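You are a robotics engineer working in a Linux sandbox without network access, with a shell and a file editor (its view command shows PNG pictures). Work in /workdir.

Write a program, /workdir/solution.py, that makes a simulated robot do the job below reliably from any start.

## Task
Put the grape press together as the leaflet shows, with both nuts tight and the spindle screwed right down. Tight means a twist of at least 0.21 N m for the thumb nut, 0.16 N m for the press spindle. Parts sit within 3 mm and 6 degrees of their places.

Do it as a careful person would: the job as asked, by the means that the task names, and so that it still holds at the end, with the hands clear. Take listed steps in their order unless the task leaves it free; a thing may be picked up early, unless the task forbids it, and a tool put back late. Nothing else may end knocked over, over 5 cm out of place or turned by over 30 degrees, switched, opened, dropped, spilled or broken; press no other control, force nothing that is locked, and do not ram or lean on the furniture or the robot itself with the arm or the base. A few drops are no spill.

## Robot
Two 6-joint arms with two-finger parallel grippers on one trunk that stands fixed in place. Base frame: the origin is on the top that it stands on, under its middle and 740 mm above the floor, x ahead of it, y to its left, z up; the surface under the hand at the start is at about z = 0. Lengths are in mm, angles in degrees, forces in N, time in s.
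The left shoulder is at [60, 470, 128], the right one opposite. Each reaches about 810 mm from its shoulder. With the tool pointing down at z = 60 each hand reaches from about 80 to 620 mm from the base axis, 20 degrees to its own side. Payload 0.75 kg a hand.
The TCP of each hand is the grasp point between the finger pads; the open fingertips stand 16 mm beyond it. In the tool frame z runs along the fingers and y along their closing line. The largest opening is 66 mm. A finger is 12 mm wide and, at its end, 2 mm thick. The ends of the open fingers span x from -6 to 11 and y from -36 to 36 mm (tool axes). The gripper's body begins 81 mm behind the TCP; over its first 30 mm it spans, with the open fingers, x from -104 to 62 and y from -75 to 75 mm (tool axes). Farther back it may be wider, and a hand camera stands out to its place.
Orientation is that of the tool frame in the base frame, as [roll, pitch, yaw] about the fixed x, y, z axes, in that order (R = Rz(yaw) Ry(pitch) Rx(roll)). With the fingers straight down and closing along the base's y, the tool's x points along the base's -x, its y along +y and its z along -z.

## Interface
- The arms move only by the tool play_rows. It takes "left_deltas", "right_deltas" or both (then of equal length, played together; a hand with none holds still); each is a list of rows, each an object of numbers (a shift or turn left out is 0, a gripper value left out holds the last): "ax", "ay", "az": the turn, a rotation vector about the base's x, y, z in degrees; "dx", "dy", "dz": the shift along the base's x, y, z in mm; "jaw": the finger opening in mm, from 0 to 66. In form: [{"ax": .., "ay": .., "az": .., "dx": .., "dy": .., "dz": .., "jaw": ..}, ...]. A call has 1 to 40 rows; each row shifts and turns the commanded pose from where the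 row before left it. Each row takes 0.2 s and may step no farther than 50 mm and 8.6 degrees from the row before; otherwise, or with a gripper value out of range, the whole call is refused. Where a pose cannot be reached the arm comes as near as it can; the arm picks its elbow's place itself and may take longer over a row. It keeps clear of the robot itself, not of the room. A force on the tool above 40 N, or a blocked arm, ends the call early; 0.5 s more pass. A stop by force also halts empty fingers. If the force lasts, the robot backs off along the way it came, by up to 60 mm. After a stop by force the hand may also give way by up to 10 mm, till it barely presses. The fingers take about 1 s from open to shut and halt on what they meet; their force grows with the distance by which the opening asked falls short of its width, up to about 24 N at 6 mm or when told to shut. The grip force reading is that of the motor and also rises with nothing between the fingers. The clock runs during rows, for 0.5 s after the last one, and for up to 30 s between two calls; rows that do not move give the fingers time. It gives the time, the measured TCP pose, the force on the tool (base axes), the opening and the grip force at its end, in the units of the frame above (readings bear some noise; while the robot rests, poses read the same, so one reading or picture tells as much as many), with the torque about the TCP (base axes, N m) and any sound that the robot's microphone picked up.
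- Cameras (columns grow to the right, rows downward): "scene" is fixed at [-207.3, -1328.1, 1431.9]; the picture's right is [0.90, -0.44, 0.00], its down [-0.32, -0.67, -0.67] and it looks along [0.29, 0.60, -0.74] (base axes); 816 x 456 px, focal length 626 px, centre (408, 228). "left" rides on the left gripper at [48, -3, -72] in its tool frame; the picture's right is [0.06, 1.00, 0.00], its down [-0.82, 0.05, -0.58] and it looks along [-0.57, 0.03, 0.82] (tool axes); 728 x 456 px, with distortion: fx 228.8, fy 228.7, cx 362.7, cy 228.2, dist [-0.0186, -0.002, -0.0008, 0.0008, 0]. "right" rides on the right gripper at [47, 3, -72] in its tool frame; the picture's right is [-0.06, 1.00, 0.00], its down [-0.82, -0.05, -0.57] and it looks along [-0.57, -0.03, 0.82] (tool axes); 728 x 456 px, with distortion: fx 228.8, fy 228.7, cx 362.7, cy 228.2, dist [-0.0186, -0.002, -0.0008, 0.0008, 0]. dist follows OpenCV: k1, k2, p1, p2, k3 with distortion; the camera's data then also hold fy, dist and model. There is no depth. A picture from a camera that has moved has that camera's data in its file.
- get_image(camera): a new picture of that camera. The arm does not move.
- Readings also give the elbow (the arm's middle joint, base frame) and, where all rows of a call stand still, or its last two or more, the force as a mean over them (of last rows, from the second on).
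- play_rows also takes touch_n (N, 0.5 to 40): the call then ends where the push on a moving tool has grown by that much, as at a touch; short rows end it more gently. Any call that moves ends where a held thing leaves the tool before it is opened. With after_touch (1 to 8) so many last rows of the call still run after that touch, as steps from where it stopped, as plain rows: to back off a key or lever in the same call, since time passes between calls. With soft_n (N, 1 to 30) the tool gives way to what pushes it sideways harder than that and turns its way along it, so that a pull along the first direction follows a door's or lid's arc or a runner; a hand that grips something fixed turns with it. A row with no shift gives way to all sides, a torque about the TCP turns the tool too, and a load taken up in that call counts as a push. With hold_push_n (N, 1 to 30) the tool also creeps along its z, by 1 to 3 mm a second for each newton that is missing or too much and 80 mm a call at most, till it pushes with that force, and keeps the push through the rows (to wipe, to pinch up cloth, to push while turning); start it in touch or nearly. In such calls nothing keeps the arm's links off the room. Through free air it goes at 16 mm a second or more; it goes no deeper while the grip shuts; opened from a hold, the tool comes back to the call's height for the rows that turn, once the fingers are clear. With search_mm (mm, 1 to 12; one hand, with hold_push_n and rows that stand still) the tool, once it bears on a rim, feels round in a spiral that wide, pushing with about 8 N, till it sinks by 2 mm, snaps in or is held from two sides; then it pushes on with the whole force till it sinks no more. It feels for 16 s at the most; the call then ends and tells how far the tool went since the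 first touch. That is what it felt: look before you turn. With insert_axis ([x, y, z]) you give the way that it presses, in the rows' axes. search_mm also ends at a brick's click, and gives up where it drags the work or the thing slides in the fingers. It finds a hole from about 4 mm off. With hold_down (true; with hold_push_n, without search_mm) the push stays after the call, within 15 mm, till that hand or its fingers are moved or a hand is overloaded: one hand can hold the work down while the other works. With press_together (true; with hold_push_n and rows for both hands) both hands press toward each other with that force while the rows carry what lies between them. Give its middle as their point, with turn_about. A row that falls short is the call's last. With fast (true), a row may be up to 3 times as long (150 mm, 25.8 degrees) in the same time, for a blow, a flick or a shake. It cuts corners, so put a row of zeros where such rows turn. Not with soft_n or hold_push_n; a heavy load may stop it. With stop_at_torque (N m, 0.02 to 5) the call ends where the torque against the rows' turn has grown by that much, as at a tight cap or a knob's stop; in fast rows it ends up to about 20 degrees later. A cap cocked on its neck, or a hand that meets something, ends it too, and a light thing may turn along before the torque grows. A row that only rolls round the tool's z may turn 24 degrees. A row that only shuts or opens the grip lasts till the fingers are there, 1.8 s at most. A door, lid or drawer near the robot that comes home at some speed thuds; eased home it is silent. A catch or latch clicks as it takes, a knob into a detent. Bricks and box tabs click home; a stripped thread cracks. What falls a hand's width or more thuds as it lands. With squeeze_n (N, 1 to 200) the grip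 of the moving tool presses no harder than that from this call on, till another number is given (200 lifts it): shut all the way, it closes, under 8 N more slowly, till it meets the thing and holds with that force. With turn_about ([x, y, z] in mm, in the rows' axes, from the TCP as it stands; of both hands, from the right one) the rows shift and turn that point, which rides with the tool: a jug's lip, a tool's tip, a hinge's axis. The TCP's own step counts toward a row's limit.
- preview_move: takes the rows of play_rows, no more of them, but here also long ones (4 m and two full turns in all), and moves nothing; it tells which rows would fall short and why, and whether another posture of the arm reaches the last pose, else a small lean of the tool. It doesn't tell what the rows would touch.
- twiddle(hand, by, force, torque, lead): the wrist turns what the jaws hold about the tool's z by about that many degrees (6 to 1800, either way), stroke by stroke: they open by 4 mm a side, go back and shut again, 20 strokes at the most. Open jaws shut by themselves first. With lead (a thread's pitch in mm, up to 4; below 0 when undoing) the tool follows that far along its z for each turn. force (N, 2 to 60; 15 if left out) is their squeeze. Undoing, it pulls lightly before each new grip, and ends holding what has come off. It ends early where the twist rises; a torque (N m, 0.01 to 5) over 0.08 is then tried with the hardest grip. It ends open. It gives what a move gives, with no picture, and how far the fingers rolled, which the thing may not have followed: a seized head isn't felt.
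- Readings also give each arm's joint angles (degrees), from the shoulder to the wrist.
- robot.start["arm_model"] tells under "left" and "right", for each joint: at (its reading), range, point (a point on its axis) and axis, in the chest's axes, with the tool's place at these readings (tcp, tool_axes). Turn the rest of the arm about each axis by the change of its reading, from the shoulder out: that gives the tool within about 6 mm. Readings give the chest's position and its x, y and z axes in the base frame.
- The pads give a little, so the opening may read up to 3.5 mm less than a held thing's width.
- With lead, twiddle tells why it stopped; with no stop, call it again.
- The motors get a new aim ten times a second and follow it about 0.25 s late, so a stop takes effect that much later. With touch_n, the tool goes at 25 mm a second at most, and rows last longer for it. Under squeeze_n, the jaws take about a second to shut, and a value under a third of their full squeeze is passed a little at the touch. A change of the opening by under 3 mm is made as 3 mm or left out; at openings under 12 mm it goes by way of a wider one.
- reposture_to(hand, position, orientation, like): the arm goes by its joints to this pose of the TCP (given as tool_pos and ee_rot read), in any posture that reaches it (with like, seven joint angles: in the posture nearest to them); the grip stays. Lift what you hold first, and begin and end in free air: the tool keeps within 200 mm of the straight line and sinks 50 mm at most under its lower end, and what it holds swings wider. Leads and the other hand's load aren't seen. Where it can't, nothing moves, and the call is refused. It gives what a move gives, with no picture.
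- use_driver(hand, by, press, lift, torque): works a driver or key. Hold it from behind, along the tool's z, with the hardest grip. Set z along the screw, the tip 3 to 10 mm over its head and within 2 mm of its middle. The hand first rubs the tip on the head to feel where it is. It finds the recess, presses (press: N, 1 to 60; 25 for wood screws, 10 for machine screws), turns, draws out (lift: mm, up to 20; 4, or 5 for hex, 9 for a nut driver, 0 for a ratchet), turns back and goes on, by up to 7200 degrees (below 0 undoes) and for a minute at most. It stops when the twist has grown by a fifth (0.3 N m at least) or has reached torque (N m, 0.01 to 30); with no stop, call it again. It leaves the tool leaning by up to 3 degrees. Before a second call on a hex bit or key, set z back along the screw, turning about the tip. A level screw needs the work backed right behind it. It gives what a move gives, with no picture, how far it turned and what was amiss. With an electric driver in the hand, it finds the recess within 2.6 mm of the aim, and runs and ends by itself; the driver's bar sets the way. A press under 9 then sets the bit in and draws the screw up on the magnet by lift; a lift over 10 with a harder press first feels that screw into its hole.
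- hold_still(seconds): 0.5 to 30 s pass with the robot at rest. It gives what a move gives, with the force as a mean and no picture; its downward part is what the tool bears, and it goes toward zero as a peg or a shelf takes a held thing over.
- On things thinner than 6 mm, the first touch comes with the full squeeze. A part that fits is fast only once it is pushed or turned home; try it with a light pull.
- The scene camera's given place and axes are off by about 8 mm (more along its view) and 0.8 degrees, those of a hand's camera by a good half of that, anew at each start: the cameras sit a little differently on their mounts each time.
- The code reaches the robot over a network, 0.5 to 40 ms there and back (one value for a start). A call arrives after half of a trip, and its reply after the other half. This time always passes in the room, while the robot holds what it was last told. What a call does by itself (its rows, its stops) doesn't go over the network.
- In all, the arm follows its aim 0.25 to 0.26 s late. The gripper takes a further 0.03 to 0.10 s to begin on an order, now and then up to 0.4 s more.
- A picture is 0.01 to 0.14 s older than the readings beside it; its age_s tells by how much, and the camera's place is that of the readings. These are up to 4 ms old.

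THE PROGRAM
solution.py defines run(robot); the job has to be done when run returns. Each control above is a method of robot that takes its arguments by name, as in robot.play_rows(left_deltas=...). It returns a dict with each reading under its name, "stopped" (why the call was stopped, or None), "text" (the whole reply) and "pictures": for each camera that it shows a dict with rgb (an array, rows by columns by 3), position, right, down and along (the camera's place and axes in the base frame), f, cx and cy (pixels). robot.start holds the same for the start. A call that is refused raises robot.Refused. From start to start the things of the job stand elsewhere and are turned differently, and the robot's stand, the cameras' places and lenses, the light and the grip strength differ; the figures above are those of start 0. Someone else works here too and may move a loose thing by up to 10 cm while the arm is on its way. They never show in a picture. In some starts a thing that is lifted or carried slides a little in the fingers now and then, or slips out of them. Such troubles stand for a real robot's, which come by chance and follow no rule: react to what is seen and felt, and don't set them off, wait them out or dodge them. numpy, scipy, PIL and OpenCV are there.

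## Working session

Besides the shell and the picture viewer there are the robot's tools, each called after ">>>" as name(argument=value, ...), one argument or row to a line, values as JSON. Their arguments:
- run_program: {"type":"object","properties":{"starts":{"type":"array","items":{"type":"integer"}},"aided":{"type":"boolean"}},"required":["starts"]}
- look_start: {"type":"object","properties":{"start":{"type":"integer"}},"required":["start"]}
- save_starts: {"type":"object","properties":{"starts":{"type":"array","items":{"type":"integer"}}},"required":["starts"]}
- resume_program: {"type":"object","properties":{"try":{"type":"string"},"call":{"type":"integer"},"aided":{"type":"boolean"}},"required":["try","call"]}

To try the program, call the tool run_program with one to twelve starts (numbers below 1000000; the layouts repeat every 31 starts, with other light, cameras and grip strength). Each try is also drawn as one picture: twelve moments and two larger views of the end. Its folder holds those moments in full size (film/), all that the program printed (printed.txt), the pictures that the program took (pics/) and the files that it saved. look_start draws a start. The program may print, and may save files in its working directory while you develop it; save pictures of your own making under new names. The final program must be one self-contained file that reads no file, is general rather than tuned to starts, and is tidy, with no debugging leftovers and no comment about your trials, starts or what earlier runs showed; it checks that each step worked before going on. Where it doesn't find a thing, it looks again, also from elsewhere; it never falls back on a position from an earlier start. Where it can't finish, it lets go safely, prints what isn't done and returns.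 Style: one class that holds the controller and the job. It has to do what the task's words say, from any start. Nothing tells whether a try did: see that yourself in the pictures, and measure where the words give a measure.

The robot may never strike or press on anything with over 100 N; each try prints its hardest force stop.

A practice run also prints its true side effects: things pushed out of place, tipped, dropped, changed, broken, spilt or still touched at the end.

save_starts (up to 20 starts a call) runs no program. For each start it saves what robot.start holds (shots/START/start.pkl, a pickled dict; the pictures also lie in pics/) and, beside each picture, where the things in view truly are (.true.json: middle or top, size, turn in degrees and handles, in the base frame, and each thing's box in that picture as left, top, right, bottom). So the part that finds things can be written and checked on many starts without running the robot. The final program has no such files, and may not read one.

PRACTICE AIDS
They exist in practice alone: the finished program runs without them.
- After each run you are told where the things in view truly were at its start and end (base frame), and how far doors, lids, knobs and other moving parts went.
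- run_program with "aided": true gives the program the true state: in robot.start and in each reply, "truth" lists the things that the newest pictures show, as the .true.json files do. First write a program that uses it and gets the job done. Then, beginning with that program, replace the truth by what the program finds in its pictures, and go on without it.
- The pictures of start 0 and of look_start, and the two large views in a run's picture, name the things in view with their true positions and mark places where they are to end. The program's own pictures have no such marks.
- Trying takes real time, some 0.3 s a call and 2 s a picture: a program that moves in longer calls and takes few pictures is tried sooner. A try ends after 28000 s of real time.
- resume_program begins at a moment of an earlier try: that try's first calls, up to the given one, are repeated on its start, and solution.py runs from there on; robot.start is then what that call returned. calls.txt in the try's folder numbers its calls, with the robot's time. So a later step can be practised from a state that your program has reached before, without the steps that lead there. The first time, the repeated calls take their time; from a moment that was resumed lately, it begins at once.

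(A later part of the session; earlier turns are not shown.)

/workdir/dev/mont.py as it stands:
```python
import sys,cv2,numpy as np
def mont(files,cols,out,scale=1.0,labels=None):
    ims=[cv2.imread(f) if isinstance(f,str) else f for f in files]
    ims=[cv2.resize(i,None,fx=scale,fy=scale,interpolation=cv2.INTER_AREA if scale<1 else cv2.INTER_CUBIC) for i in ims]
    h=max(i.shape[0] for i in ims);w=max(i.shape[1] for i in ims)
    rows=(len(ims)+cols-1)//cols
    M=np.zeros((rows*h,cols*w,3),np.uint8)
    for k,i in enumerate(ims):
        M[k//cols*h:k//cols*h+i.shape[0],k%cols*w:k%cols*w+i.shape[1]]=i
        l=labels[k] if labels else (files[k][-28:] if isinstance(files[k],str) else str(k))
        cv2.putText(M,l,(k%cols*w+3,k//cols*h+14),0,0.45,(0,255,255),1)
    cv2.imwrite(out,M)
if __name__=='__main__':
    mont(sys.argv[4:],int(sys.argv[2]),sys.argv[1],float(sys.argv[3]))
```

View /workdir/tmp/a.png

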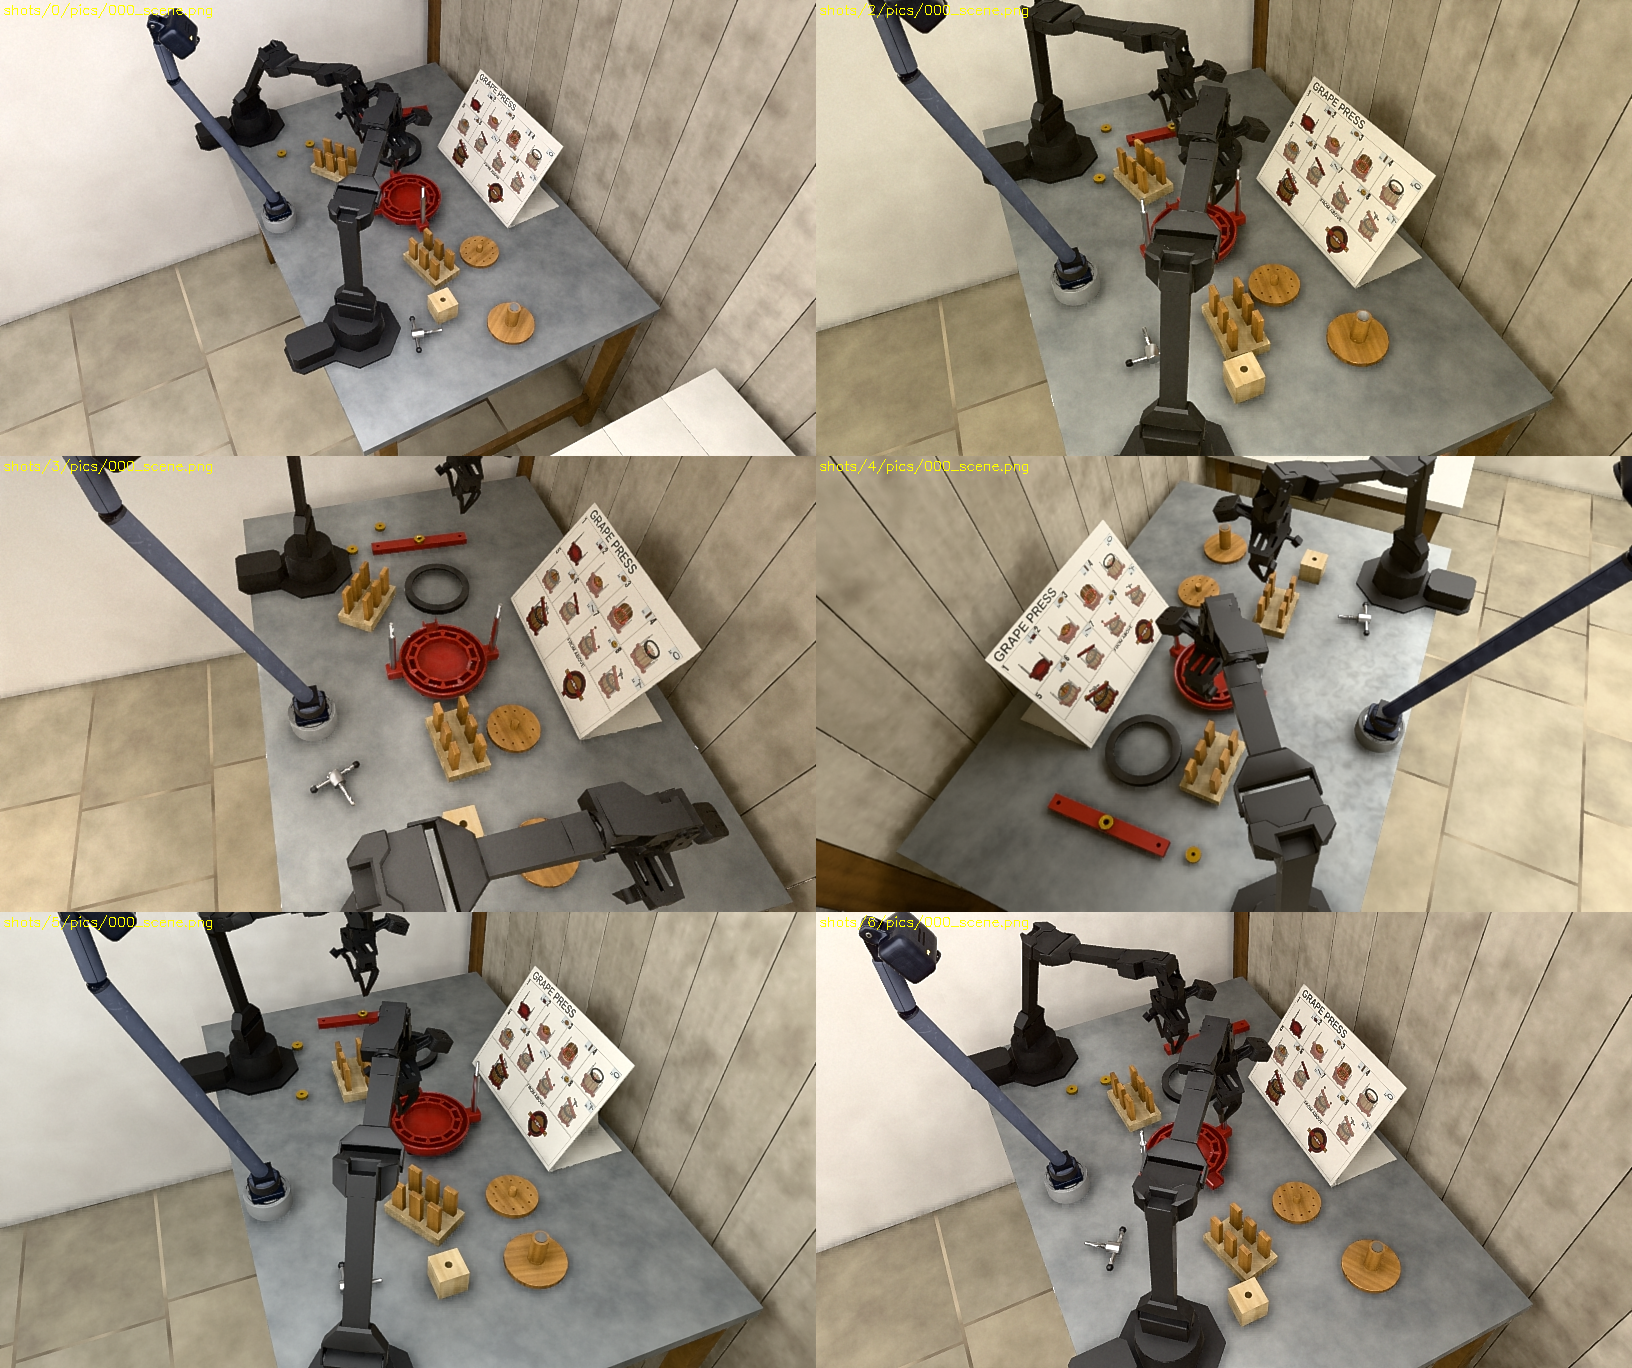

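View /workdir/tmp/b.png

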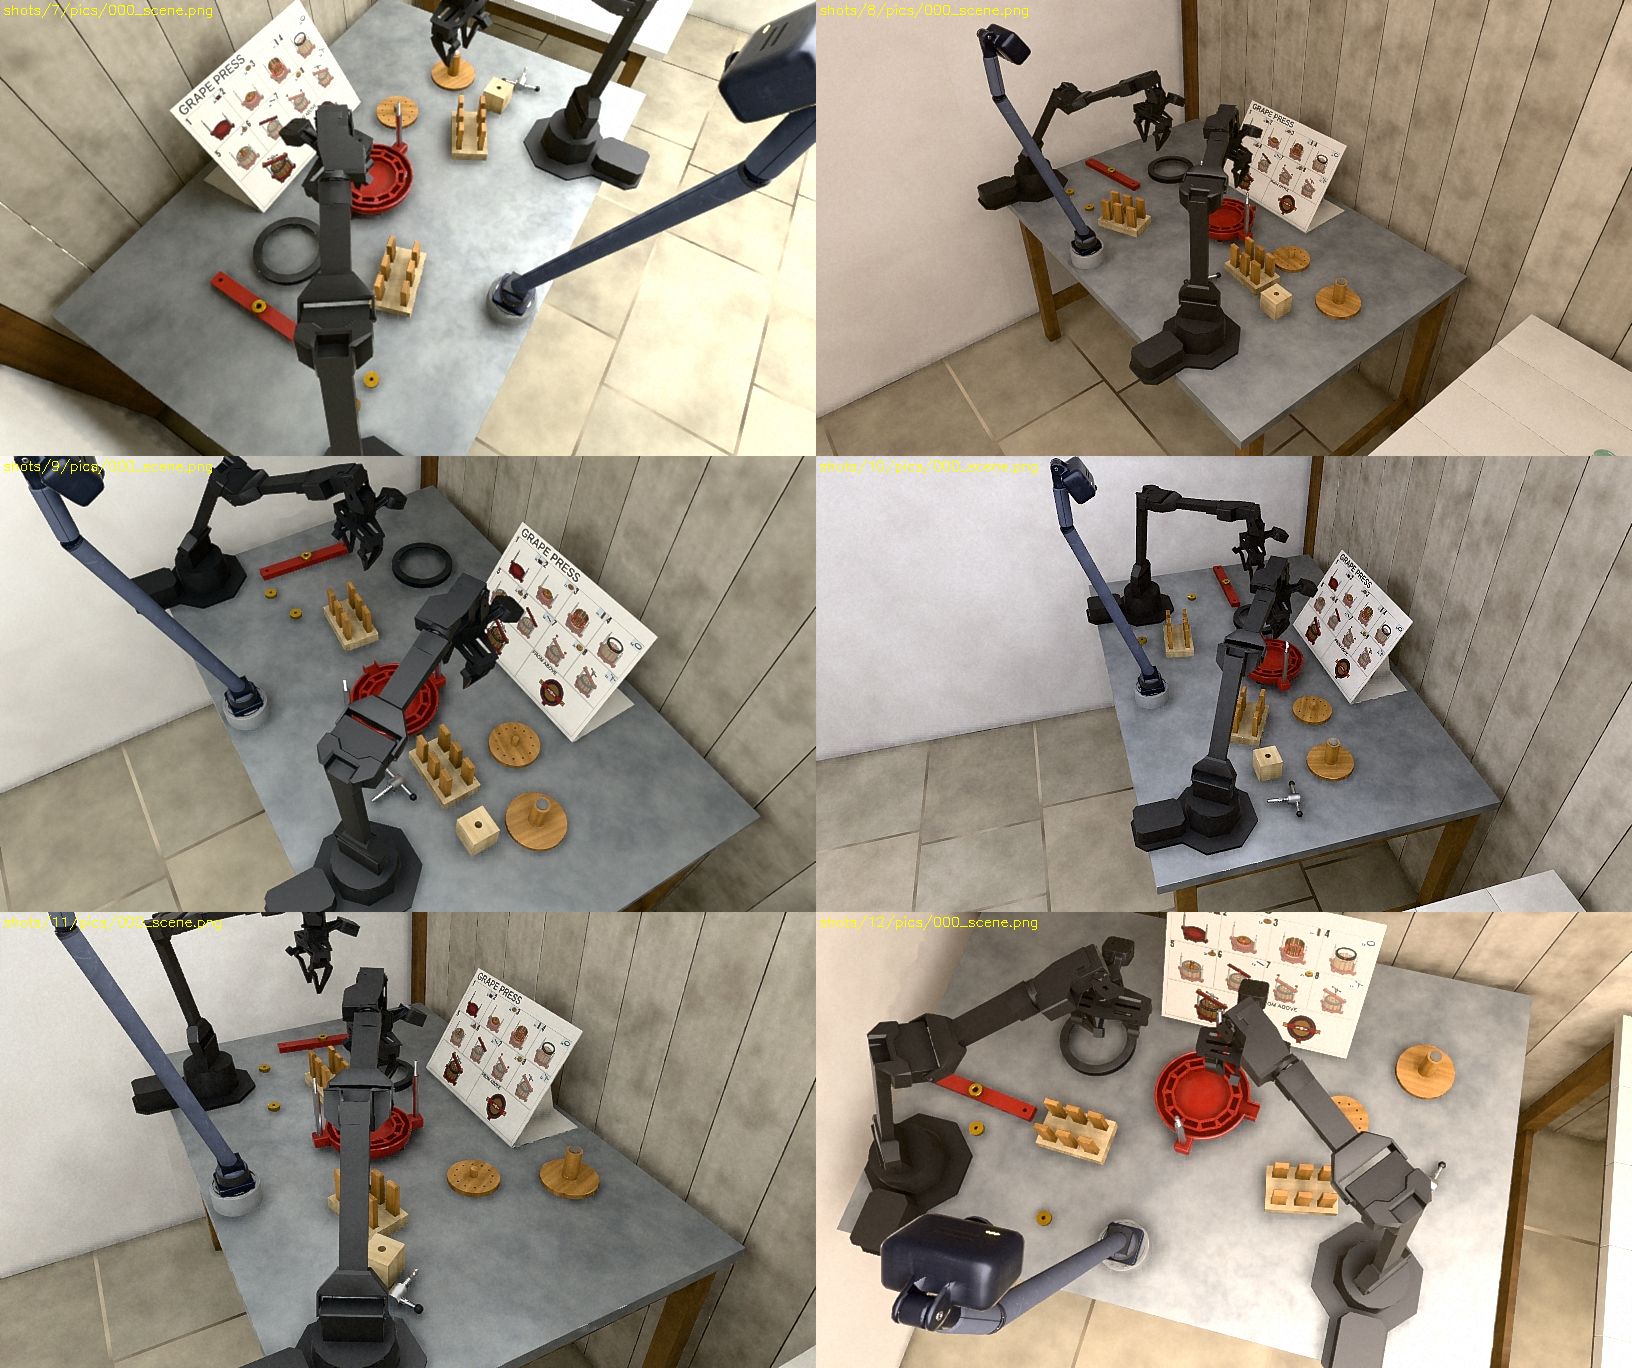

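```bash
cd /workdir; cat > dev/base.py <<'E'
import numpy as np, cv2, pickle, time
from scipy.spatial.transform import Rotation as Rot
def rpy(a): return Rot.from_euler('xyz',a,degrees=True).as_matrix()
def rv(v): return Rot.from_rotvec(np.radians(v)).as_matrix()
def logv(R): return np.degrees(Rot.from_matrix(R).as_rotvec())
class Dev:
    def __init__(s,robot):
        s.r=robot; s.last=robot.start; s.log=[]; s.cmd={}
        for h in('left','right'): s.cmd[h]=s.pose(h)
    def pose(s,h): return np.array(s.last[h+'_tool_pos'],float),rpy(s.last[h+'_ee_rot'])
    def call(s,name,**k):
        t=time.time()
        r=getattr(s.r,name)(**k)
        if 'left_tool_pos' in r: s.last=r
        s.log.append((name,k,r,{h:(p.copy(),R.copy()) for h,(p,R) in s.cmd.items()}))
        return r
    def show(s,h,tag=''):
        r=s.last;p,R=s.pose(h);pc,Rc=s.cmd[h]
        print(tag,h,'t',r['time'],'p',p,'err',(p-pc).round(1),logv(R@Rc.T).round(1),'F',r[h+'_force'],'T',r[h+'_ft_torque'],'gap',r[h+'_finger_gap'],r[h+'_finger_force'],'q',r[h+'_joint angles'],r['stopped'],list(r.get('pictures',{})))
    def go(s,h,p=None,R=None,jaw=None,step=30,astep=8,hold=0,**k):
        p0,R0=s.cmd[h]; p=p0 if p is None else np.array(p,float); R=R0 if R is None else R
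        w=logv(R@R0.T); n=max(1,int(np.ceil(max(np.linalg.norm(p-p0)/step,np.linalg.norm(w)/astep))))
        row=dict(zip(['dx','dy','dz','ax','ay','az'],[float(x) for x in np.r_[(p-p0)/n,w/n]]))
        if jaw is not None: row['jaw']=jaw
        s.cmd[h]=(p,R)
        rows=[row]*n+[{'dx':0.}]*hold
        while rows:
            r=s.call('play_rows',**{h+'_deltas':rows[:40]},**k); rows=rows[40:]
        return r
    def pic(s,c): return s.call('get_image',camera=c)
    def save(s,n='log.pkl'): pickle.dump(s.log,open(n,'wb'))
E
python3 - <<'E'
import pickle,numpy as np
d=pickle.load(open('/workdir/shots/0/start.pkl','rb'))['pictures']['scene']
def ray(u,v): return d['along']+(u-d['cx'])/d['f']*d['right']+(v-d['cy'])/d['f']*d['down']
for u,v,z in [(440,147,0),(509,227,0),(481,69,200),(563,148,200),(558,207,0),(420,333,15),(443,300,60),(281,153,10),(310,143,10)]:
    r=ray(u,v);print(u,v,(d['position']+r*(z-d['position'][2])/r[2]).round())
E
cat dev/base.py > solution.py; cat >> solution.py <<'E'
def run(robot):
    d=Dev(robot)
    print([x for x in dir(robot) if not x.startswith('_')])
    print({k:v for k,v in robot.start.items() if k=='truth'})
    d.go('left',[300,300,260]);d.show('left');print(d.last['text']);print(d.last.keys())
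    d.go('left');d.show('left')
    d.go('left',hold=3);d.show('left')
    d.pic('left');print(d.last['text'])
    R=rpy([180,0,0])
    d.go('right',[330,-150,300],rpy([180,0,90]));d.show('right')
    d.go('right',[330,-150,300],rpy([180,0,180]));d.show('right')
    R=rv([0,-15,0])@rpy([180,0,180])
    for p in ([530,-150,220],[560,-200,160],[560,-120,160],[560,-40,160],[540,-40,100],[540,-120,100],[540,-200,100]):
        if p[2]<150: continue
        d.go('right',p,R);d.show('right');d.pic('right')
    d.pic('scene')
    d.save()
E
```

```text
440 147 [618. 120.   0.]
509 227 [ 634. -303.   -0.]
481 69 [818. 216. 200.]
563 148 [ 831. -246.  200.]
558 207 [ 819. -298.    0.]
420 333 [ 213. -533.   15.]
443 300 [ 301. -493.   60.]
281 153 [109. 320.  10.]
310 143 [216. 326.  10.]
```

>>> run_program(
  starts=[0],
  aided=true,
)

```text
start 0: the program ran to its end; ended at 16 s after 15 calls; force stops 0; side effects: none; picture: runs/003_start0/film.png
truly, at the start (base frame, mm): grape press pan middle [370.0, -117.0, 94.0], turned -95.0 degrees; drain board middle [478.0, -384.0, 17.0], turned 18.0 degrees; oak stave middle [191.0, 150.0, 51.0], turned -55.0 degrees; oak stave middle [218.0, 112.0, 51.0], turned -55.0 degrees; oak stave middle [244.0, 75.0, 51.0], turned -55.0 degrees; oak stave middle [235.0, 181.0, 51.0], turned -55.0 degrees; oak stave middle [262.0, 143.0, 51.0], turned -55.0 degrees; oak stave middle [288.0, 106.0, 51.0], turned -55.0 degrees; oak stave middle [293.0, -326.0, 51.0], turned -78.0 degrees; oak stave middle [303.0, -370.0, 51.0], turned -78.0 degrees; oak stave middle [313.0, -415.0, 51.0], turned -78.0 degrees; oak stave middle [346.0, -314.0, 51.0], turned -78.0 degrees; oak stave middle [356.0, -359.0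, 51.0], turned -78.0 degrees; oak stave middle [366.0, -404.0, 51.0], turned -78.0 degrees; basket hoop middle [458.0, 128.0, 9.0], turned -90.0 degrees; pressing plate middle [428.0, -632.0, 43.0], turned 34.0 degrees
truly, at the end (base frame, mm): grape press pan middle [370.0, -117.0, 94.0], turned -95.0 degrees; drain board middle [478.0, -384.0, 17.0], turned 18.0 degrees; oak stave middle [191.0, 150.0, 51.0], turned -55.0 degrees; oak stave middle [218.0, 112.0, 51.0], turned -55.0 degrees; oak stave middle [244.0, 75.0, 51.0], turned -55.0 degrees; oak stave middle [235.0, 181.0, 51.0], turned -55.0 degrees; oak stave middle [262.0, 143.0, 51.0], turned -55.0 degrees; oak stave middle [288.0, 106.0, 51.0], turned -55.0 degrees; oak stave middle [293.0, -326.0, 51.0], turned -78.0 degrees; oak stave middle [303.0, -370.0, 51.0], turned -78.0 degrees; oak stave middle [313.0, -415.0, 51.0], turned -78.0 degrees; oak stave middle [346.0, -314.0, 51.0], turned -78.0 degrees; oak stave middle [356.0, -359.0, 51.0], turned -78.0 degrees; oak stave middle [366.0, -404.0, 51.0], turned -78.0 degrees; basket hoop middle [458.0, 128.0, 9.0], turned -90.0 degrees; pressing plate middle [428.0, -632.0, 43.0], turned 34.0 degrees
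t', 'right_force', 'right_ft_torque', 'right_finger_gap', 'right_finger_force', 'right_joint angles', 'right_elbow', "left joints allow a turn about the tool's z of", 'chest position', 'chest axes', 'truth', 'pictures'])
 left t 3.3 p [302.4 298.7 264.8] err [ 2.4 -1.3  4.8] [-0.4  0.6  0.1] F [5.8, -5.1, 3.0] T [-0.04, -0.21, 0.06] gap 66.0 0.2 q [35.0, -10.9, 0.0, 95.0, 0.4, 96.8, 35.0] None []
 left t 4.6 p [302.2 298.9 264.8] err [ 2.2 -1.1  4.8] [-0.4  0.6  0.1] F [5.6, -4.8, 3.0] T [-0.03, -0.15, 0.05] gap 66.0 0.0 q [35.0, -10.9, 0.0, 95.1, 0.4, 96.9, 35.0] None []
time: 4.6
left_tool_pos: [302.2, 298.9, 264.8]
left_ee_rot: [179.7, -1.0, -180.0]
left_force: [5.6, -4.8, 3.0]
left_mean force: [5.7, -4.58, 2.8]
left_ft_torque: [-0.03, -0.15, 0.05]
left_finger_gap: 66.0
left_finger_force: 0.0
left_joint angles: [35.0, -10.9, 0.0, 95.1, 0.4, 96.9, 35.0]
left_elbow: [60.9, 469.0, 434.1]
right_tool_pos: [300.7, -189.1, 280.1]
right_ee_rot: [-179.5, -0.2, -180.0]
right_force: [0.7, -0.3, -0.2]
right_mean force: [1.29, 0.83, 1.22]
right_ft_torque: [-0.03, 0.13, 0.03]
right_finger_gap: 66.0
right_finger_force: 0.1
right_joint angles: [49.5, 3.4, 0.0, 75.9, -0.1, 101.3, 49.4]
right_elbow: [110.0, -411.0, 424.1]
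left joints allow a turn about the tool's z of: [210.0, -140.0]
chest position: [0.0, 0.0, 128.1]
chest axes: [[1.0, 0.0, 0.0], [0.0, 1.0, 0.0], [0.0, 0.0, 1.0]]
 right t 7.6 p [ 329.4 -151.   300.3] err [-0.6 -1.   0.3] [-1.3 -0.3  0.4] F [-7.6, -9.0, -9.1] T [0.12, -0.24, -0.03] gap 66.0 0.1 q [50.3, 15.4, 0.0, 55.4, -1.1, 110.0, 139.5] None []
 right t 10.5 p [ 331.1 -147.8  296.2] err [ 1.1  2.2 -3.8] [-0.2  0.2 -0.2] F [4.7, 6.5, 4.7] T [-0.17, 0.22, -0.01] gap 66.0 0.0 q [49.9, 15.5, 0.0, 56.1, 0.0, 108.7, 50.0] None []
 right t 12.6 p [ 527.3 -151.5  215.9] err [-2.7 -1.5 -4.1] [0.3 0.7 0.2] F [-13.7, -10.4, -5.8] T [-0.02, 0.15, -0.01] gap 66.0 0.1 q [37.2, 40.2, 0.0, 32.3, -8.3, 95.9, 35.4] None []
 right t 13.8 p [ 560.1 -200.2  139.1] err [  0.1  -0.2 -20.9] [-0.8  1.9  0.1] F [14.7, 9.8, 2.5] T [-0.15, 0.19, -0.05] gap 66.0 0.0 q [30.9, 37.6, 0.0, 51.5, -7.4, 80.1, 31.3] None []
 right t 15.2 p [ 561.  -130.5  157.2] err [  1.  -10.5  -2.8] [0.3 0.2 0.3] F [-6.3, -5.2, -2.3] T [0.19, -0.19, 0.08] gap 66.0 0.0 q [36.9, 54.8, 0.0, 16.1, -8.6, 96.9, 34.7] None []
 right t 15.9 p [ 560.1 -128.1  156.2] err [  0.1 -88.1  -3.8] [0.3 0.2 0.2] F [-4.7, -3.8, 0.5] T [0.19, -0.19, 0.05] gap 66.0 0.1 q [37.2, 56.1, 0.0, 13.8, -8.7, 98.0, 34.9] None []
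```

```bash
cd /workdir; ls -R runs/003_start0 | head -60; head -c 5000 runs/003_start0/printed.txt | cut -c1-900; cat runs/003_start0/calls.txt | cut -c1-200
```

```text
runs/003_start0:
calls.txt
film
film.png
log.pkl
pics
printed.txt
solution.py

runs/003_start0/film:
00_0s.png
01_0s.png
02_8s.png
03_8s.png
04_8s.png
05_13s.png
06_13s.png
07_16s.png
08_16s.png
09_16s.png
10_16s.png
11_16s.png

runs/003_start0/pics:
000_left.json
000_left.png
000_right.json
000_right.png
000_scene.json
000_scene.png
004_left.json
004_left.png
010_right.json
010_right.png
012_right.json
012_right.png
014_right.json
014_right.png
016_right.json
016_right.png
017_scene.json
017_scene.png
['Refused', 'start']
{'truth': [{'name': 'grape press pan', 'centre': [370.0, -117.0, 94.0], 'size': [262.0, 222.0, 188.0], 'yaw': -95.0, 'tilt': 0, 'foot_top_z': [0.0, 188.0]}, {'name': 'drain board', 'centre': [478.0, -384.0, 17.0], 'size': [113.0, 113.0, 34.0], 'yaw': 18.0, 'tilt': 0, 'foot_top_z': [0.0, 34.0]}, {'name': 'oak stave', 'centre': [191.0, 150.0, 51.0], 'size': [28.0, 12.0, 90.0], 'yaw': -55.0, 'tilt': 0, 'foot_top_z': [6.0, 96.0]}, {'name': 'oak stave', 'centre': [218.0, 112.0, 51.0], 'size': [28.0, 12.0, 90.0], 'yaw': -55.0, 'tilt': 0, 'foot_top_z': [6.0, 96.0]}, {'name': 'oak stave', 'centre': [244.0, 75.0, 51.0], 'size': [28.0, 12.0, 90.0], 'yaw': -55.0, 'tilt': 0, 'foot_top_z': [6.0, 96.0]}, {'name': 'oak stave', 'centre': [235.0, 181.0, 51.0], 'size': [28.0, 12.0, 90.0], 'yaw': -55.0, 'tilt': 0, 'foot_top_z': [6.0, 96.0]}, {'name': 'oak stave', 'centre': [262.0, 143.0, 51.0], 'size': [28
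 left t 2.6 p [302.5 297.8 265.1] err [ 2.5 -2.2  5.1] [-0.5  0.5  0. ] F [6.5, -4.6, 2.6] T [-0.09, -0.19, 0.05] gap 66.0 0.0 q [35.1, -10.8, 0.0, 94.9, 0.4, 96.8, 35.1] None []
time: 2.6
left_tool_pos: [302.5, 297.8, 265.1]
left_ee_rot: [179.8, -0.9, 179.9]
left_force: [6.5, -4.6, 2.6]
left_ft_torque: [-0.09, -0.19, 0.05]
left_finger_gap: 66.0
left_finger_force: 0.0
left_joint angles: [35.1, -10.8, 0.0, 94.9, 0.4, 96.8, 35.1]
left_elbow: [62.2, 469.1, 434.1]
right_tool_pos: [300.7, -189.1, 280.2]
right_ee_rot: [-179.5, -0.2, -180.0]
right_force: [1.3, 0.9, 0.7]
right_ft_torque: [-0.06, 0.1, 0.0]
right_finger_gap: 66.0
right_finger_force: 0.0
right_joint angles: [49.5, 3.4, 0.0, 75.9, -0.1, 101.3, 49.4]
right_elbow: [110.0, -411.0, 424.1]
left joints allow a turn about the tool's z of: [210.0, -140.0]
chest position: [0.0, 0.0, 128.1]
chest axes: [[1.0, 0.0, 0.0], [0.0, 1.0, 0.0], [0.0, 0.0, 1.0]]
dict_keys(['stopped', 'text', 'time', 'left_tool_pos', 'left_ee_rot', 'left_force', 'left_ft_torque', 'left_finger_gap', 'left_finger_force', 'left_joint angles', 'left_elbow', 'right_tool_pos', 'right_ee_rot', 'right_force', 'right_ft_torque', 'right_finger_gap', 'right_finger_force', 'right_joint angles', 'right_elbow', "left joints allow a turn about the tool's z of", 'chest position', 'chest axes', 'truth', 'pictures'])
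 left t 3.3 p [302.4 298.7 264.8] err [ 2.4 -1.3  4.8] [-0.4  0.6  0.1] F [5.8, -5.1, 3.0] T [-0.04, -0.21, 0.06] gap 66.0 0.2 q [35.0, -10.9, 0.0, 95.0, 0.4, 96.8, 35.0] None []
 left t 4.6 p [302.2 298.9 264.8] err [ 2.2 -1.1  4.8] [-0.4  0.6  0.1] F [5.6, -4.8, 3.0] T [-0.03, -0.15, 0.05] gap 66.0 0.0 q [35.0, -10.9, 0.0, 95.1, 0.4, 96.9, 35.0] None []
time: 4.6
left_tool_pos: [302.2, 298.9, 264.8]
left_ee_rot: [179.7, -1.0, -180.0]
left_force: [5.6, -4.8, 3.0]
left_mean force: [5.7, -4.58, 2.8]
left_ft_torque: [-0.03, -0.15, 0.05]
left_finger_gap: 66.0
left_finger_force: 0.0
left_joint angles: [35.0, -10.9, 0.0, 95.1, 0.4, 96.9, 35.0]
left_elbow: [60.9, 469.0, 434.1]
right_tool_pos: [300.7, -189.1, 280.1]
right_ee_rot: [-179.5, -0.2, -180.0]
right_force: [0.7, -0.3, -0.2]
right_mean force: [1.29, 0.83, 1.22]
right_ft_torque: [-0.03, 0.13, 0.03]
right_finger_gap: 66.0
right_finger_force: 0.1
right_joint angles: [49.5, 3.4, 0.0, 75.9, -0.1, 101.3, 49.4]
right_elbow: [110.0, -411.0, 424.1]
left joints allow a turn about the tool's z of: [210.0, -140.0]
chest position: [0.0, 0.0, 128.1]
chest axes: [[1.0, 0.0, 0.0], [0.0, 1.0, 0.0], [0.0, 0.0, 1.0]]
 right t 7.6 p [ 329.4 -151.   300.3] err [-0.6 -1.   0.3] [-1.3 -0.3  0.4] F [-7.6, -9.0, -9.1] T [0.12, -0.24, -0.03] gap 66.0 0.1 q [50.3, 15.4, 0.0, 55.4, -1.1, 110.0, 139.5] None []
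 right t 10.5 p [ 331.1 -147.8  296.2] err [ 1.1  2.2 -3.8] [-0.2  0.2 -0.2] F [4.
1 2.6 s play_rows
2 3.3 s play_rows
3 4.6 s play_rows
4 4.6 s get_image
5 7.6 s play_rows
6 10.5 s play_rows
7 12.6 s play_rows
8 12.6 s get_image
9 13.8 s play_rows
10 13.8 s get_image
11 15.2 s play_rows
12 15.2 s get_image
13 15.9 s play_rows
14 15.9 s get_image
15 16.0 s get_image
```

View /workdir/runs/003_start0/film.png

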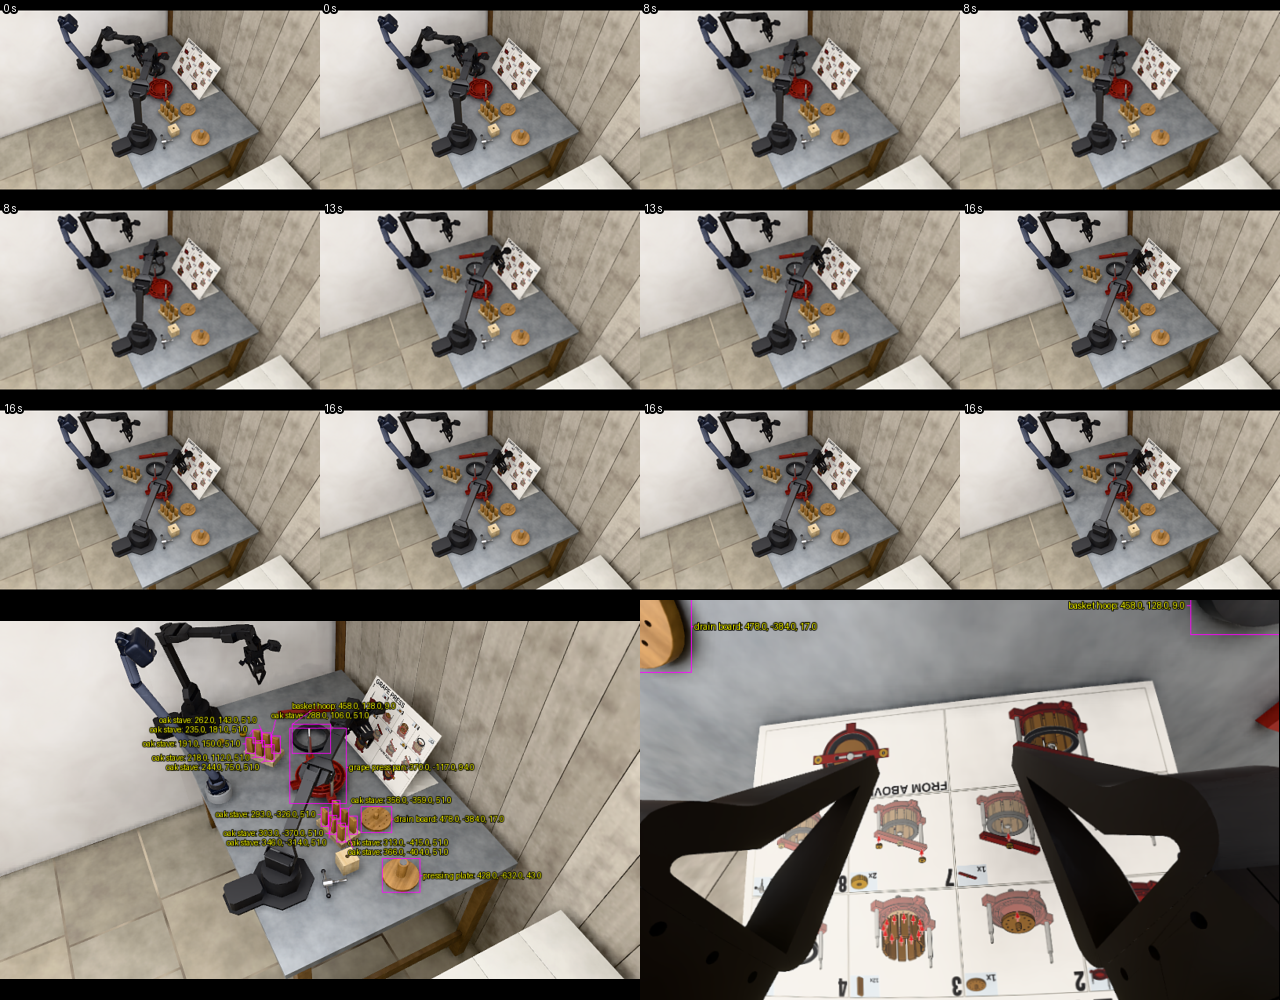

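```bash
cd /workdir; python3 - <<'E'
import cv2,sys
sys.path.insert(0,'dev')
from mont import mont
ims=[cv2.rotate(cv2.imread(f'runs/003_start0/pics/{n}_right.png'),cv2.ROTATE_180) for n in('010','012')]
mont(ims,1,'tmp/a.png',2)
E
```

```text
(no output)
```

View /workdir/tmp/a.png

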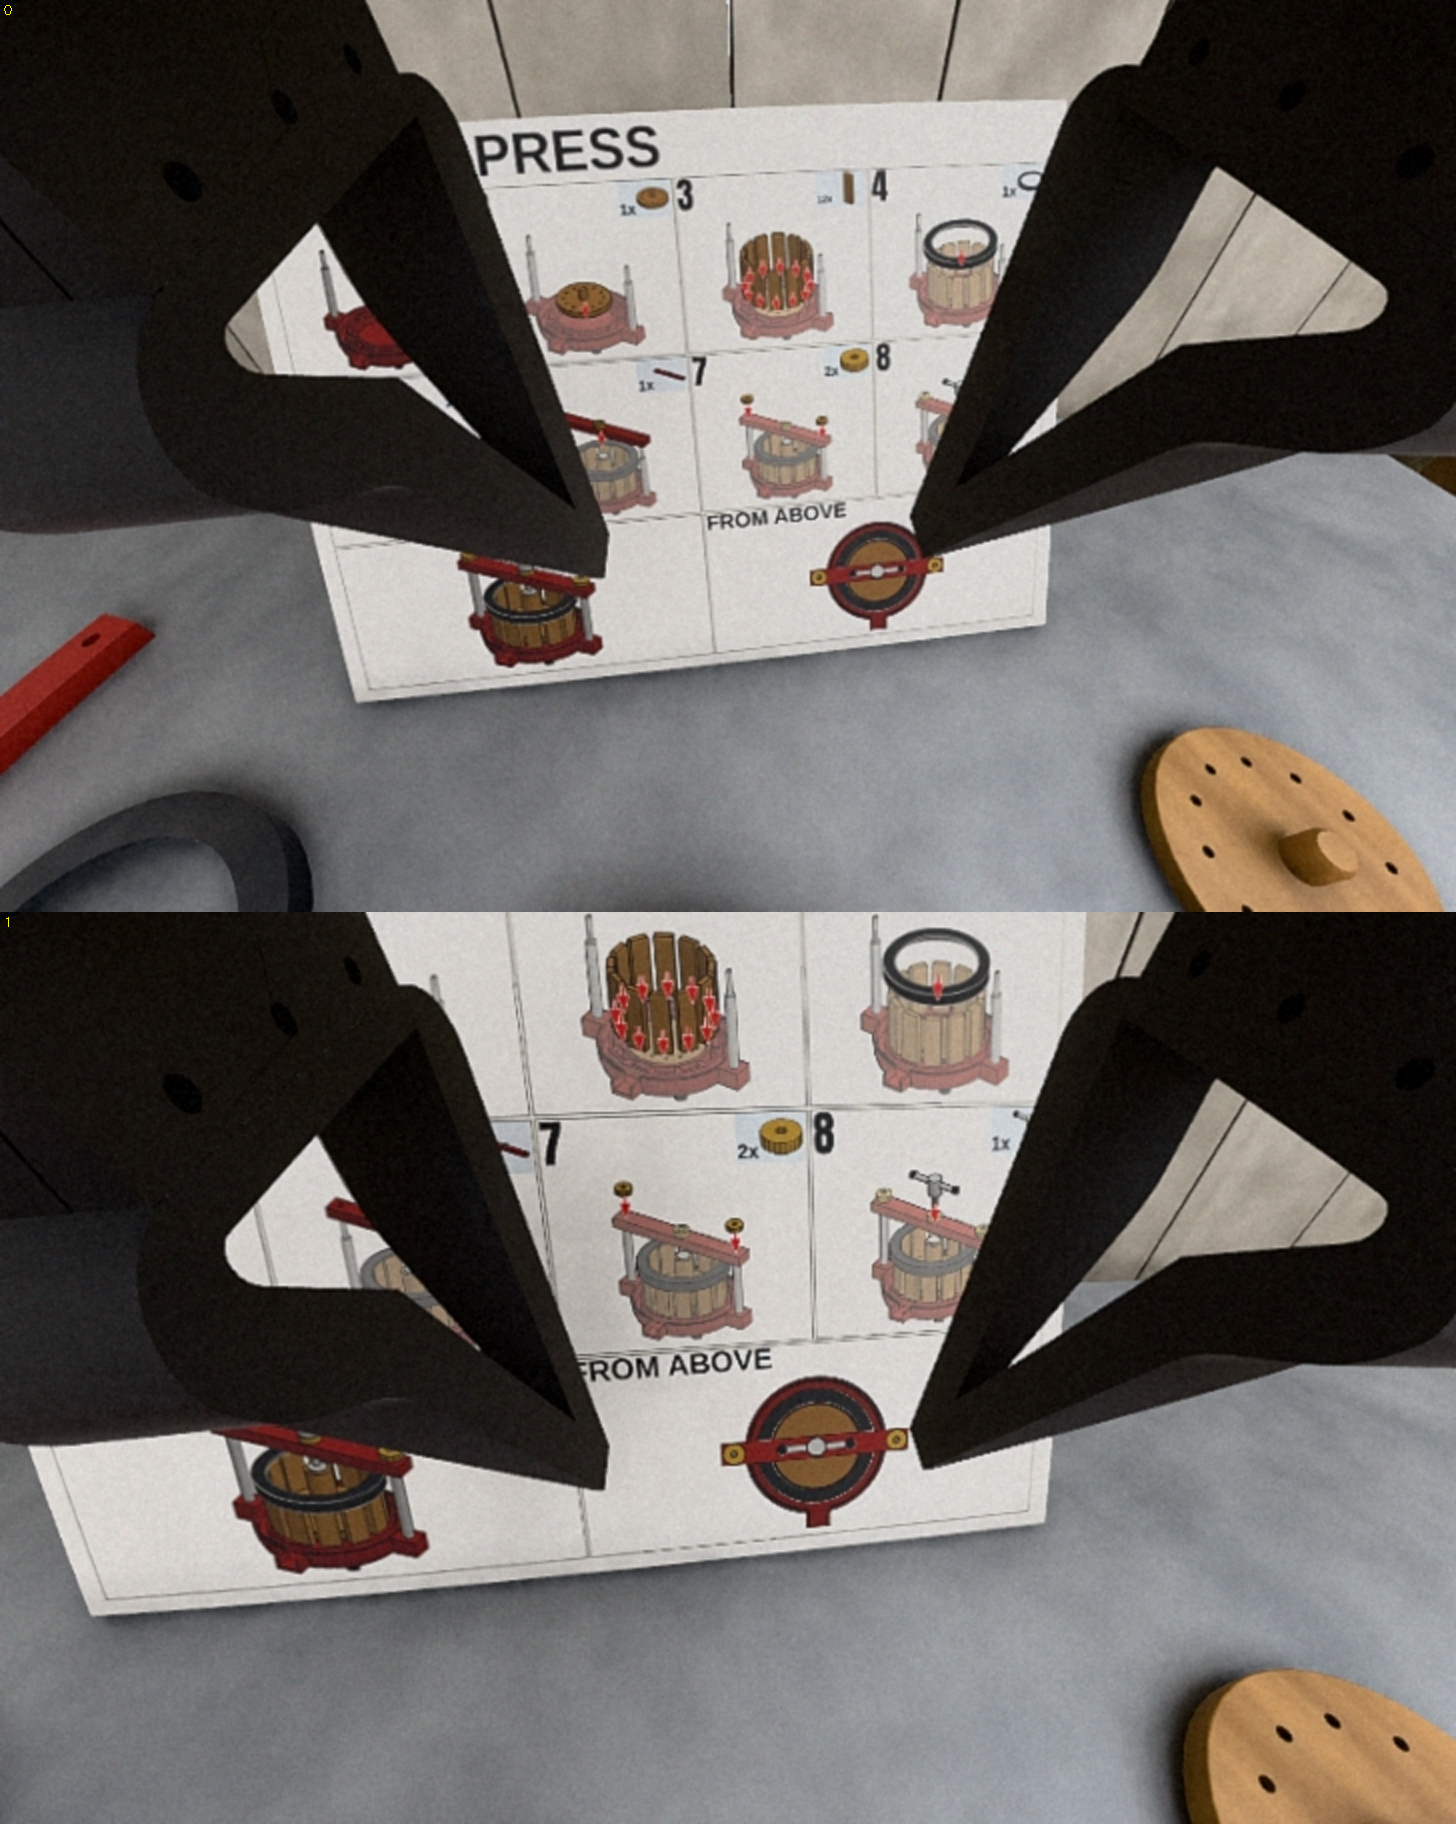

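```bash
cd /workdir; cat >> dev/base.py <<'E'
def Rx(a): c,s=np.cos(a),np.sin(a); return np.array([[1,0,0],[0,c,-s],[0,s,c]])
def Ry(a): c,s=np.cos(a),np.sin(a); return np.array([[c,0,s],[0,1,0],[-s,0,c]])
def Rz(a): c,s=np.cos(a),np.sin(a); return np.array([[c,-s,0],[s,c,0],[0,0,1]])
def down(yaw,tilt=0):
    "tool down; yaw = azimuth toward which the camera looks (-tool x); tilt>0 points fingers toward that azimuth"
    return Rz(np.radians(yaw))@Ry(np.radians(-tilt))@np.diag([-1.,1,-1])
SG={'left':-1,'right':1}
def fk(h,q):
    q=np.radians(q); sg=SG[h]
    A=Rz(sg*q[0]); p=np.array([60,-470*sg,128.])
    p=p+A@Ry(q[1])@[60,0,300]
    B=A@Ry(q[1]+q[3]-np.pi/2); p=p+B@[300,0,0]
    C=B@Rx(sg*q[4])@Ry(q[5])@Rx(sg*q[6])
    R=C@np.array([[0,0,1],[0,1,0],[-1,0,0.]])
    return p+200*R[:,2],R
E
python3 - <<'E'
import sys;sys.path.insert(0,'/workdir/dev')
from base import *
L=pickle.load(open('/workdir/runs/003_start0/log.pkl','rb'))
for n,k,r,c in L:
    if n=='play_rows':
        for h in('left','right'):
            p,R=fk(h,r[h+'_joint angles'])
            print(h,(R.T@(r[h+'_tool_pos']-p)).round(1),logv(R.T@rpy(r[h+'_ee_rot'])).round(1),end='  ')
        print()
E
cat dev/base.py > solution.py; cat >> solution.py <<'E'
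def run(robot):
    d=Dev(robot)
    def view(h,p,R):
        d.go(h,p,R,hold=1);d.pic(h)
    d.go('left',[250,330,260])
    c=np.array([384,-117.])
    for z in (240,):
        for yaw in (0,45,90,135,90,45,0,-45,-90,-45):
            a=np.radians(yaw)
            view('right',[c[0]+10*np.cos(a),c[1]+10*np.sin(a),z],down(yaw))
    for yaw,t in ((0,-20),(45,-20),(45,15),(90,-20),(-45,-20)):
        view('right',[c[0]-10,c[1]-10,230],down(yaw,t))
    d.go('right',[c[0],c[1],230],down(0))
    for z in (170,120,80):
        view('right',[c[0]+20,c[1],z],down(0))
    view('right',[c[0]-30,c[1],80],down(0))
    view('right',[c[0]-70,c[1],80],down(0))
    view('right',[c[0]-140,c[1],90],down(0))
    view('right',[c[0]-170,c[1],40],down(0,20))
    d.go('right',[c[0]-150,c[1],250],down(0))
    d.pic('scene')
    for p,yaw in (([330,-365,240],0),([330,-365,140],0),([330,-365,140],60),([330,-365,140],-60),([490,-384,140],0),([490,-384,60],0),([490,-384,60],60),([490,-384,160],0),([440,-632,160],0),([440,-632,115],0),([440,-632,115],-60),([360,-632,115],0),([310,-493,130],0),([310,-493,130],-60),([230,-533,130],0),([230,-533,70],0),([230,-533,70],-60),([230,-533,70],60)):
        view('right',p,down(yaw))
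    d.go('right',[250,-400,260],down(0))
    for p,yaw in (([250,130,240],0),([250,130,140],0),([250,130,140],-60),([250,130,140],-120),([450,140,150],-30),([470,130,60],-30),([470,130,60],-90),([470,130,60],30),([440,330,150],0),([440,330,70],0),([440,330,70],60),([440,330,70],-60),([230,326,120],0),([230,326,50],0),([230,326,50],-60),([230,326,150],-60)):
        view('left',p,down(yaw))
    d.pic('scene')
    d.save()
E
```

```text
left [ 0.5  0.3 -0.3] [-0.  -0.1  0.1]  right [ 0.1 -0.5 -0.6] [-0.  -0.1  0.1]  
left [0.5 0.5 0. ] [-0.1  0.  -0. ]  right [ 0.1 -0.5 -0.6] [-0.  -0.1  0.1]  
left [ 0.2  0.3 -0.5] [ 0.  -0.1 -0. ]  right [ 0.1 -0.5 -0.5] [-0.  -0.1  0.1]  
left [ 0.3  0.1 -0.5] [ 0.  -0.1 -0. ]  right [-0.3 -0.4 -0.3] [-0. -0.  0.]  
left [ 0.6 -0.2  0. ] [-0.1  0.1 -0. ]  right [ 0.5 -0.3 -0.4] [-0.   0.   0.1]  
left [ 0.8  0.  -0.1] [-0.1  0.1 -0. ]  right [-0.1 -0.3 -1.2] [-0.  -0.1 -0. ]  
left [ 0.4  0.  -0.6] [ 0. -0. -0.]  right [ 0.3 -0.1 -0.2] [ 0.  -0.1 -0. ]  
left [ 0.5  0.1 -0.6] [ 0. -0. -0.]  right [ 0.3  0.1 -0.6] [-0. -0.  0.]  
left [ 0.3  0.  -0.2] [-0.1  0.1 -0. ]  right [-0.1 -0.2 -1. ] [-0.  -0.1  0. ]  
```

>>> run_program(
  starts=[0],
)

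```text
start 0: the program ran to its end; ended at 126 s after 118 calls; force stops 0; side effects: none; picture: runs/004_start0/film.png
truly, at the start (base frame, mm): grape press pan middle [370.0, -117.0, 94.0], turned -95.0 degrees; drain board middle [478.0, -384.0, 17.0], turned 18.0 degrees; oak stave middle [191.0, 150.0, 51.0], turned -55.0 degrees; oak stave middle [218.0, 112.0, 51.0], turned -55.0 degrees; oak stave middle [244.0, 75.0, 51.0], turned -55.0 degrees; oak stave middle [235.0, 181.0, 51.0], turned -55.0 degrees; oak stave middle [262.0, 143.0, 51.0], turned -55.0 degrees; oak stave middle [288.0, 106.0, 51.0], turned -55.0 degrees; oak stave middle [293.0, -326.0, 51.0], turned -78.0 degrees; oak stave middle [303.0, -370.0, 51.0], turned -78.0 degrees; oak stave middle [313.0, -415.0, 51.0], turned -78.0 degrees; oak stave middle [346.0, -314.0, 51.0], turned -78.0 degrees; oak stave middle [356.0, -359.0, 51.0], turned -78.0 degrees; oak stave middle [366.0, -404.0, 51.0], turned -78.0 degrees; basket hoop middle [458.0, 128.0, 9.0], turned -90.0 degrees; pressing plate middle [428.0, -632.0, 43.0], turned 34.0 degrees
truly, at the end (base frame, mm): grape press pan middle [370.0, -117.0, 94.0], turned -95.0 degrees; drain board middle [478.0, -384.0, 17.0], turned 18.0 degrees; oak stave middle [191.0, 150.0, 51.0], turned -55.0 degrees; oak stave middle [218.0, 112.0, 51.0], turned -55.0 degrees; oak stave middle [244.0, 75.0, 51.0], turned -55.0 degrees; oak stave middle [235.0, 181.0, 51.0], turned -55.0 degrees; oak stave middle [262.0, 143.0, 51.0], turned -55.0 degrees; oak stave middle [288.0, 106.0, 51.0], turned -55.0 degrees; oak stave middle [293.0, -326.0, 51.0], turned -78.0 degrees; oak stave middle [303.0, -370.0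, 51.0], turned -78.0 degrees; oak stave middle [313.0, -415.0, 51.0], turned -78.0 degrees; oak stave middle [346.0, -314.0, 51.0], turned -78.0 degrees; oak stave middle [356.0, -359.0, 51.0], turned -78.0 degrees; oak stave middle [366.0, -404.0, 51.0], turned -78.0 degrees; basket hoop middle [458.0, 128.0, 9.0], turned -90.0 degrees; pressing plate middle [428.0, -632.0, 43.0], turned 34.0 degrees
```

```bash
cd /workdir; python3 - <<'E'
import sys;sys.path.insert(0,'/workdir/dev')
from base import *
from mont import mont
L=pickle.load(open('/workdir/runs/004_start0/log.pkl','rb'))
P=[(k['camera'],r) for n,k,r,c in L if n=='get_image']
ims=[cv2.cvtColor(r['pictures'][c]['rgb'],cv2.COLOR_RGB2BGR) for c,r in P]
print(len(ims))
idx=[0,2,8,11,15,16,17,19,21]
mont([ims[i] for i in idx],3,'tmp/a.png',0.85,[str(i) for i in idx])
idx=[24,25,28,32,34,35,38,39,40]
mont([ims[i] for i in idx],3,'tmp/b.png',0.85,[str(i) for i in idx])
idx=[42,43,45,46,49,50,51,54,55]
mont([ims[i] for i in idx],3,'tmp/c.png',0.85,[str(i) for i in idx])
E
```

```text
58
```

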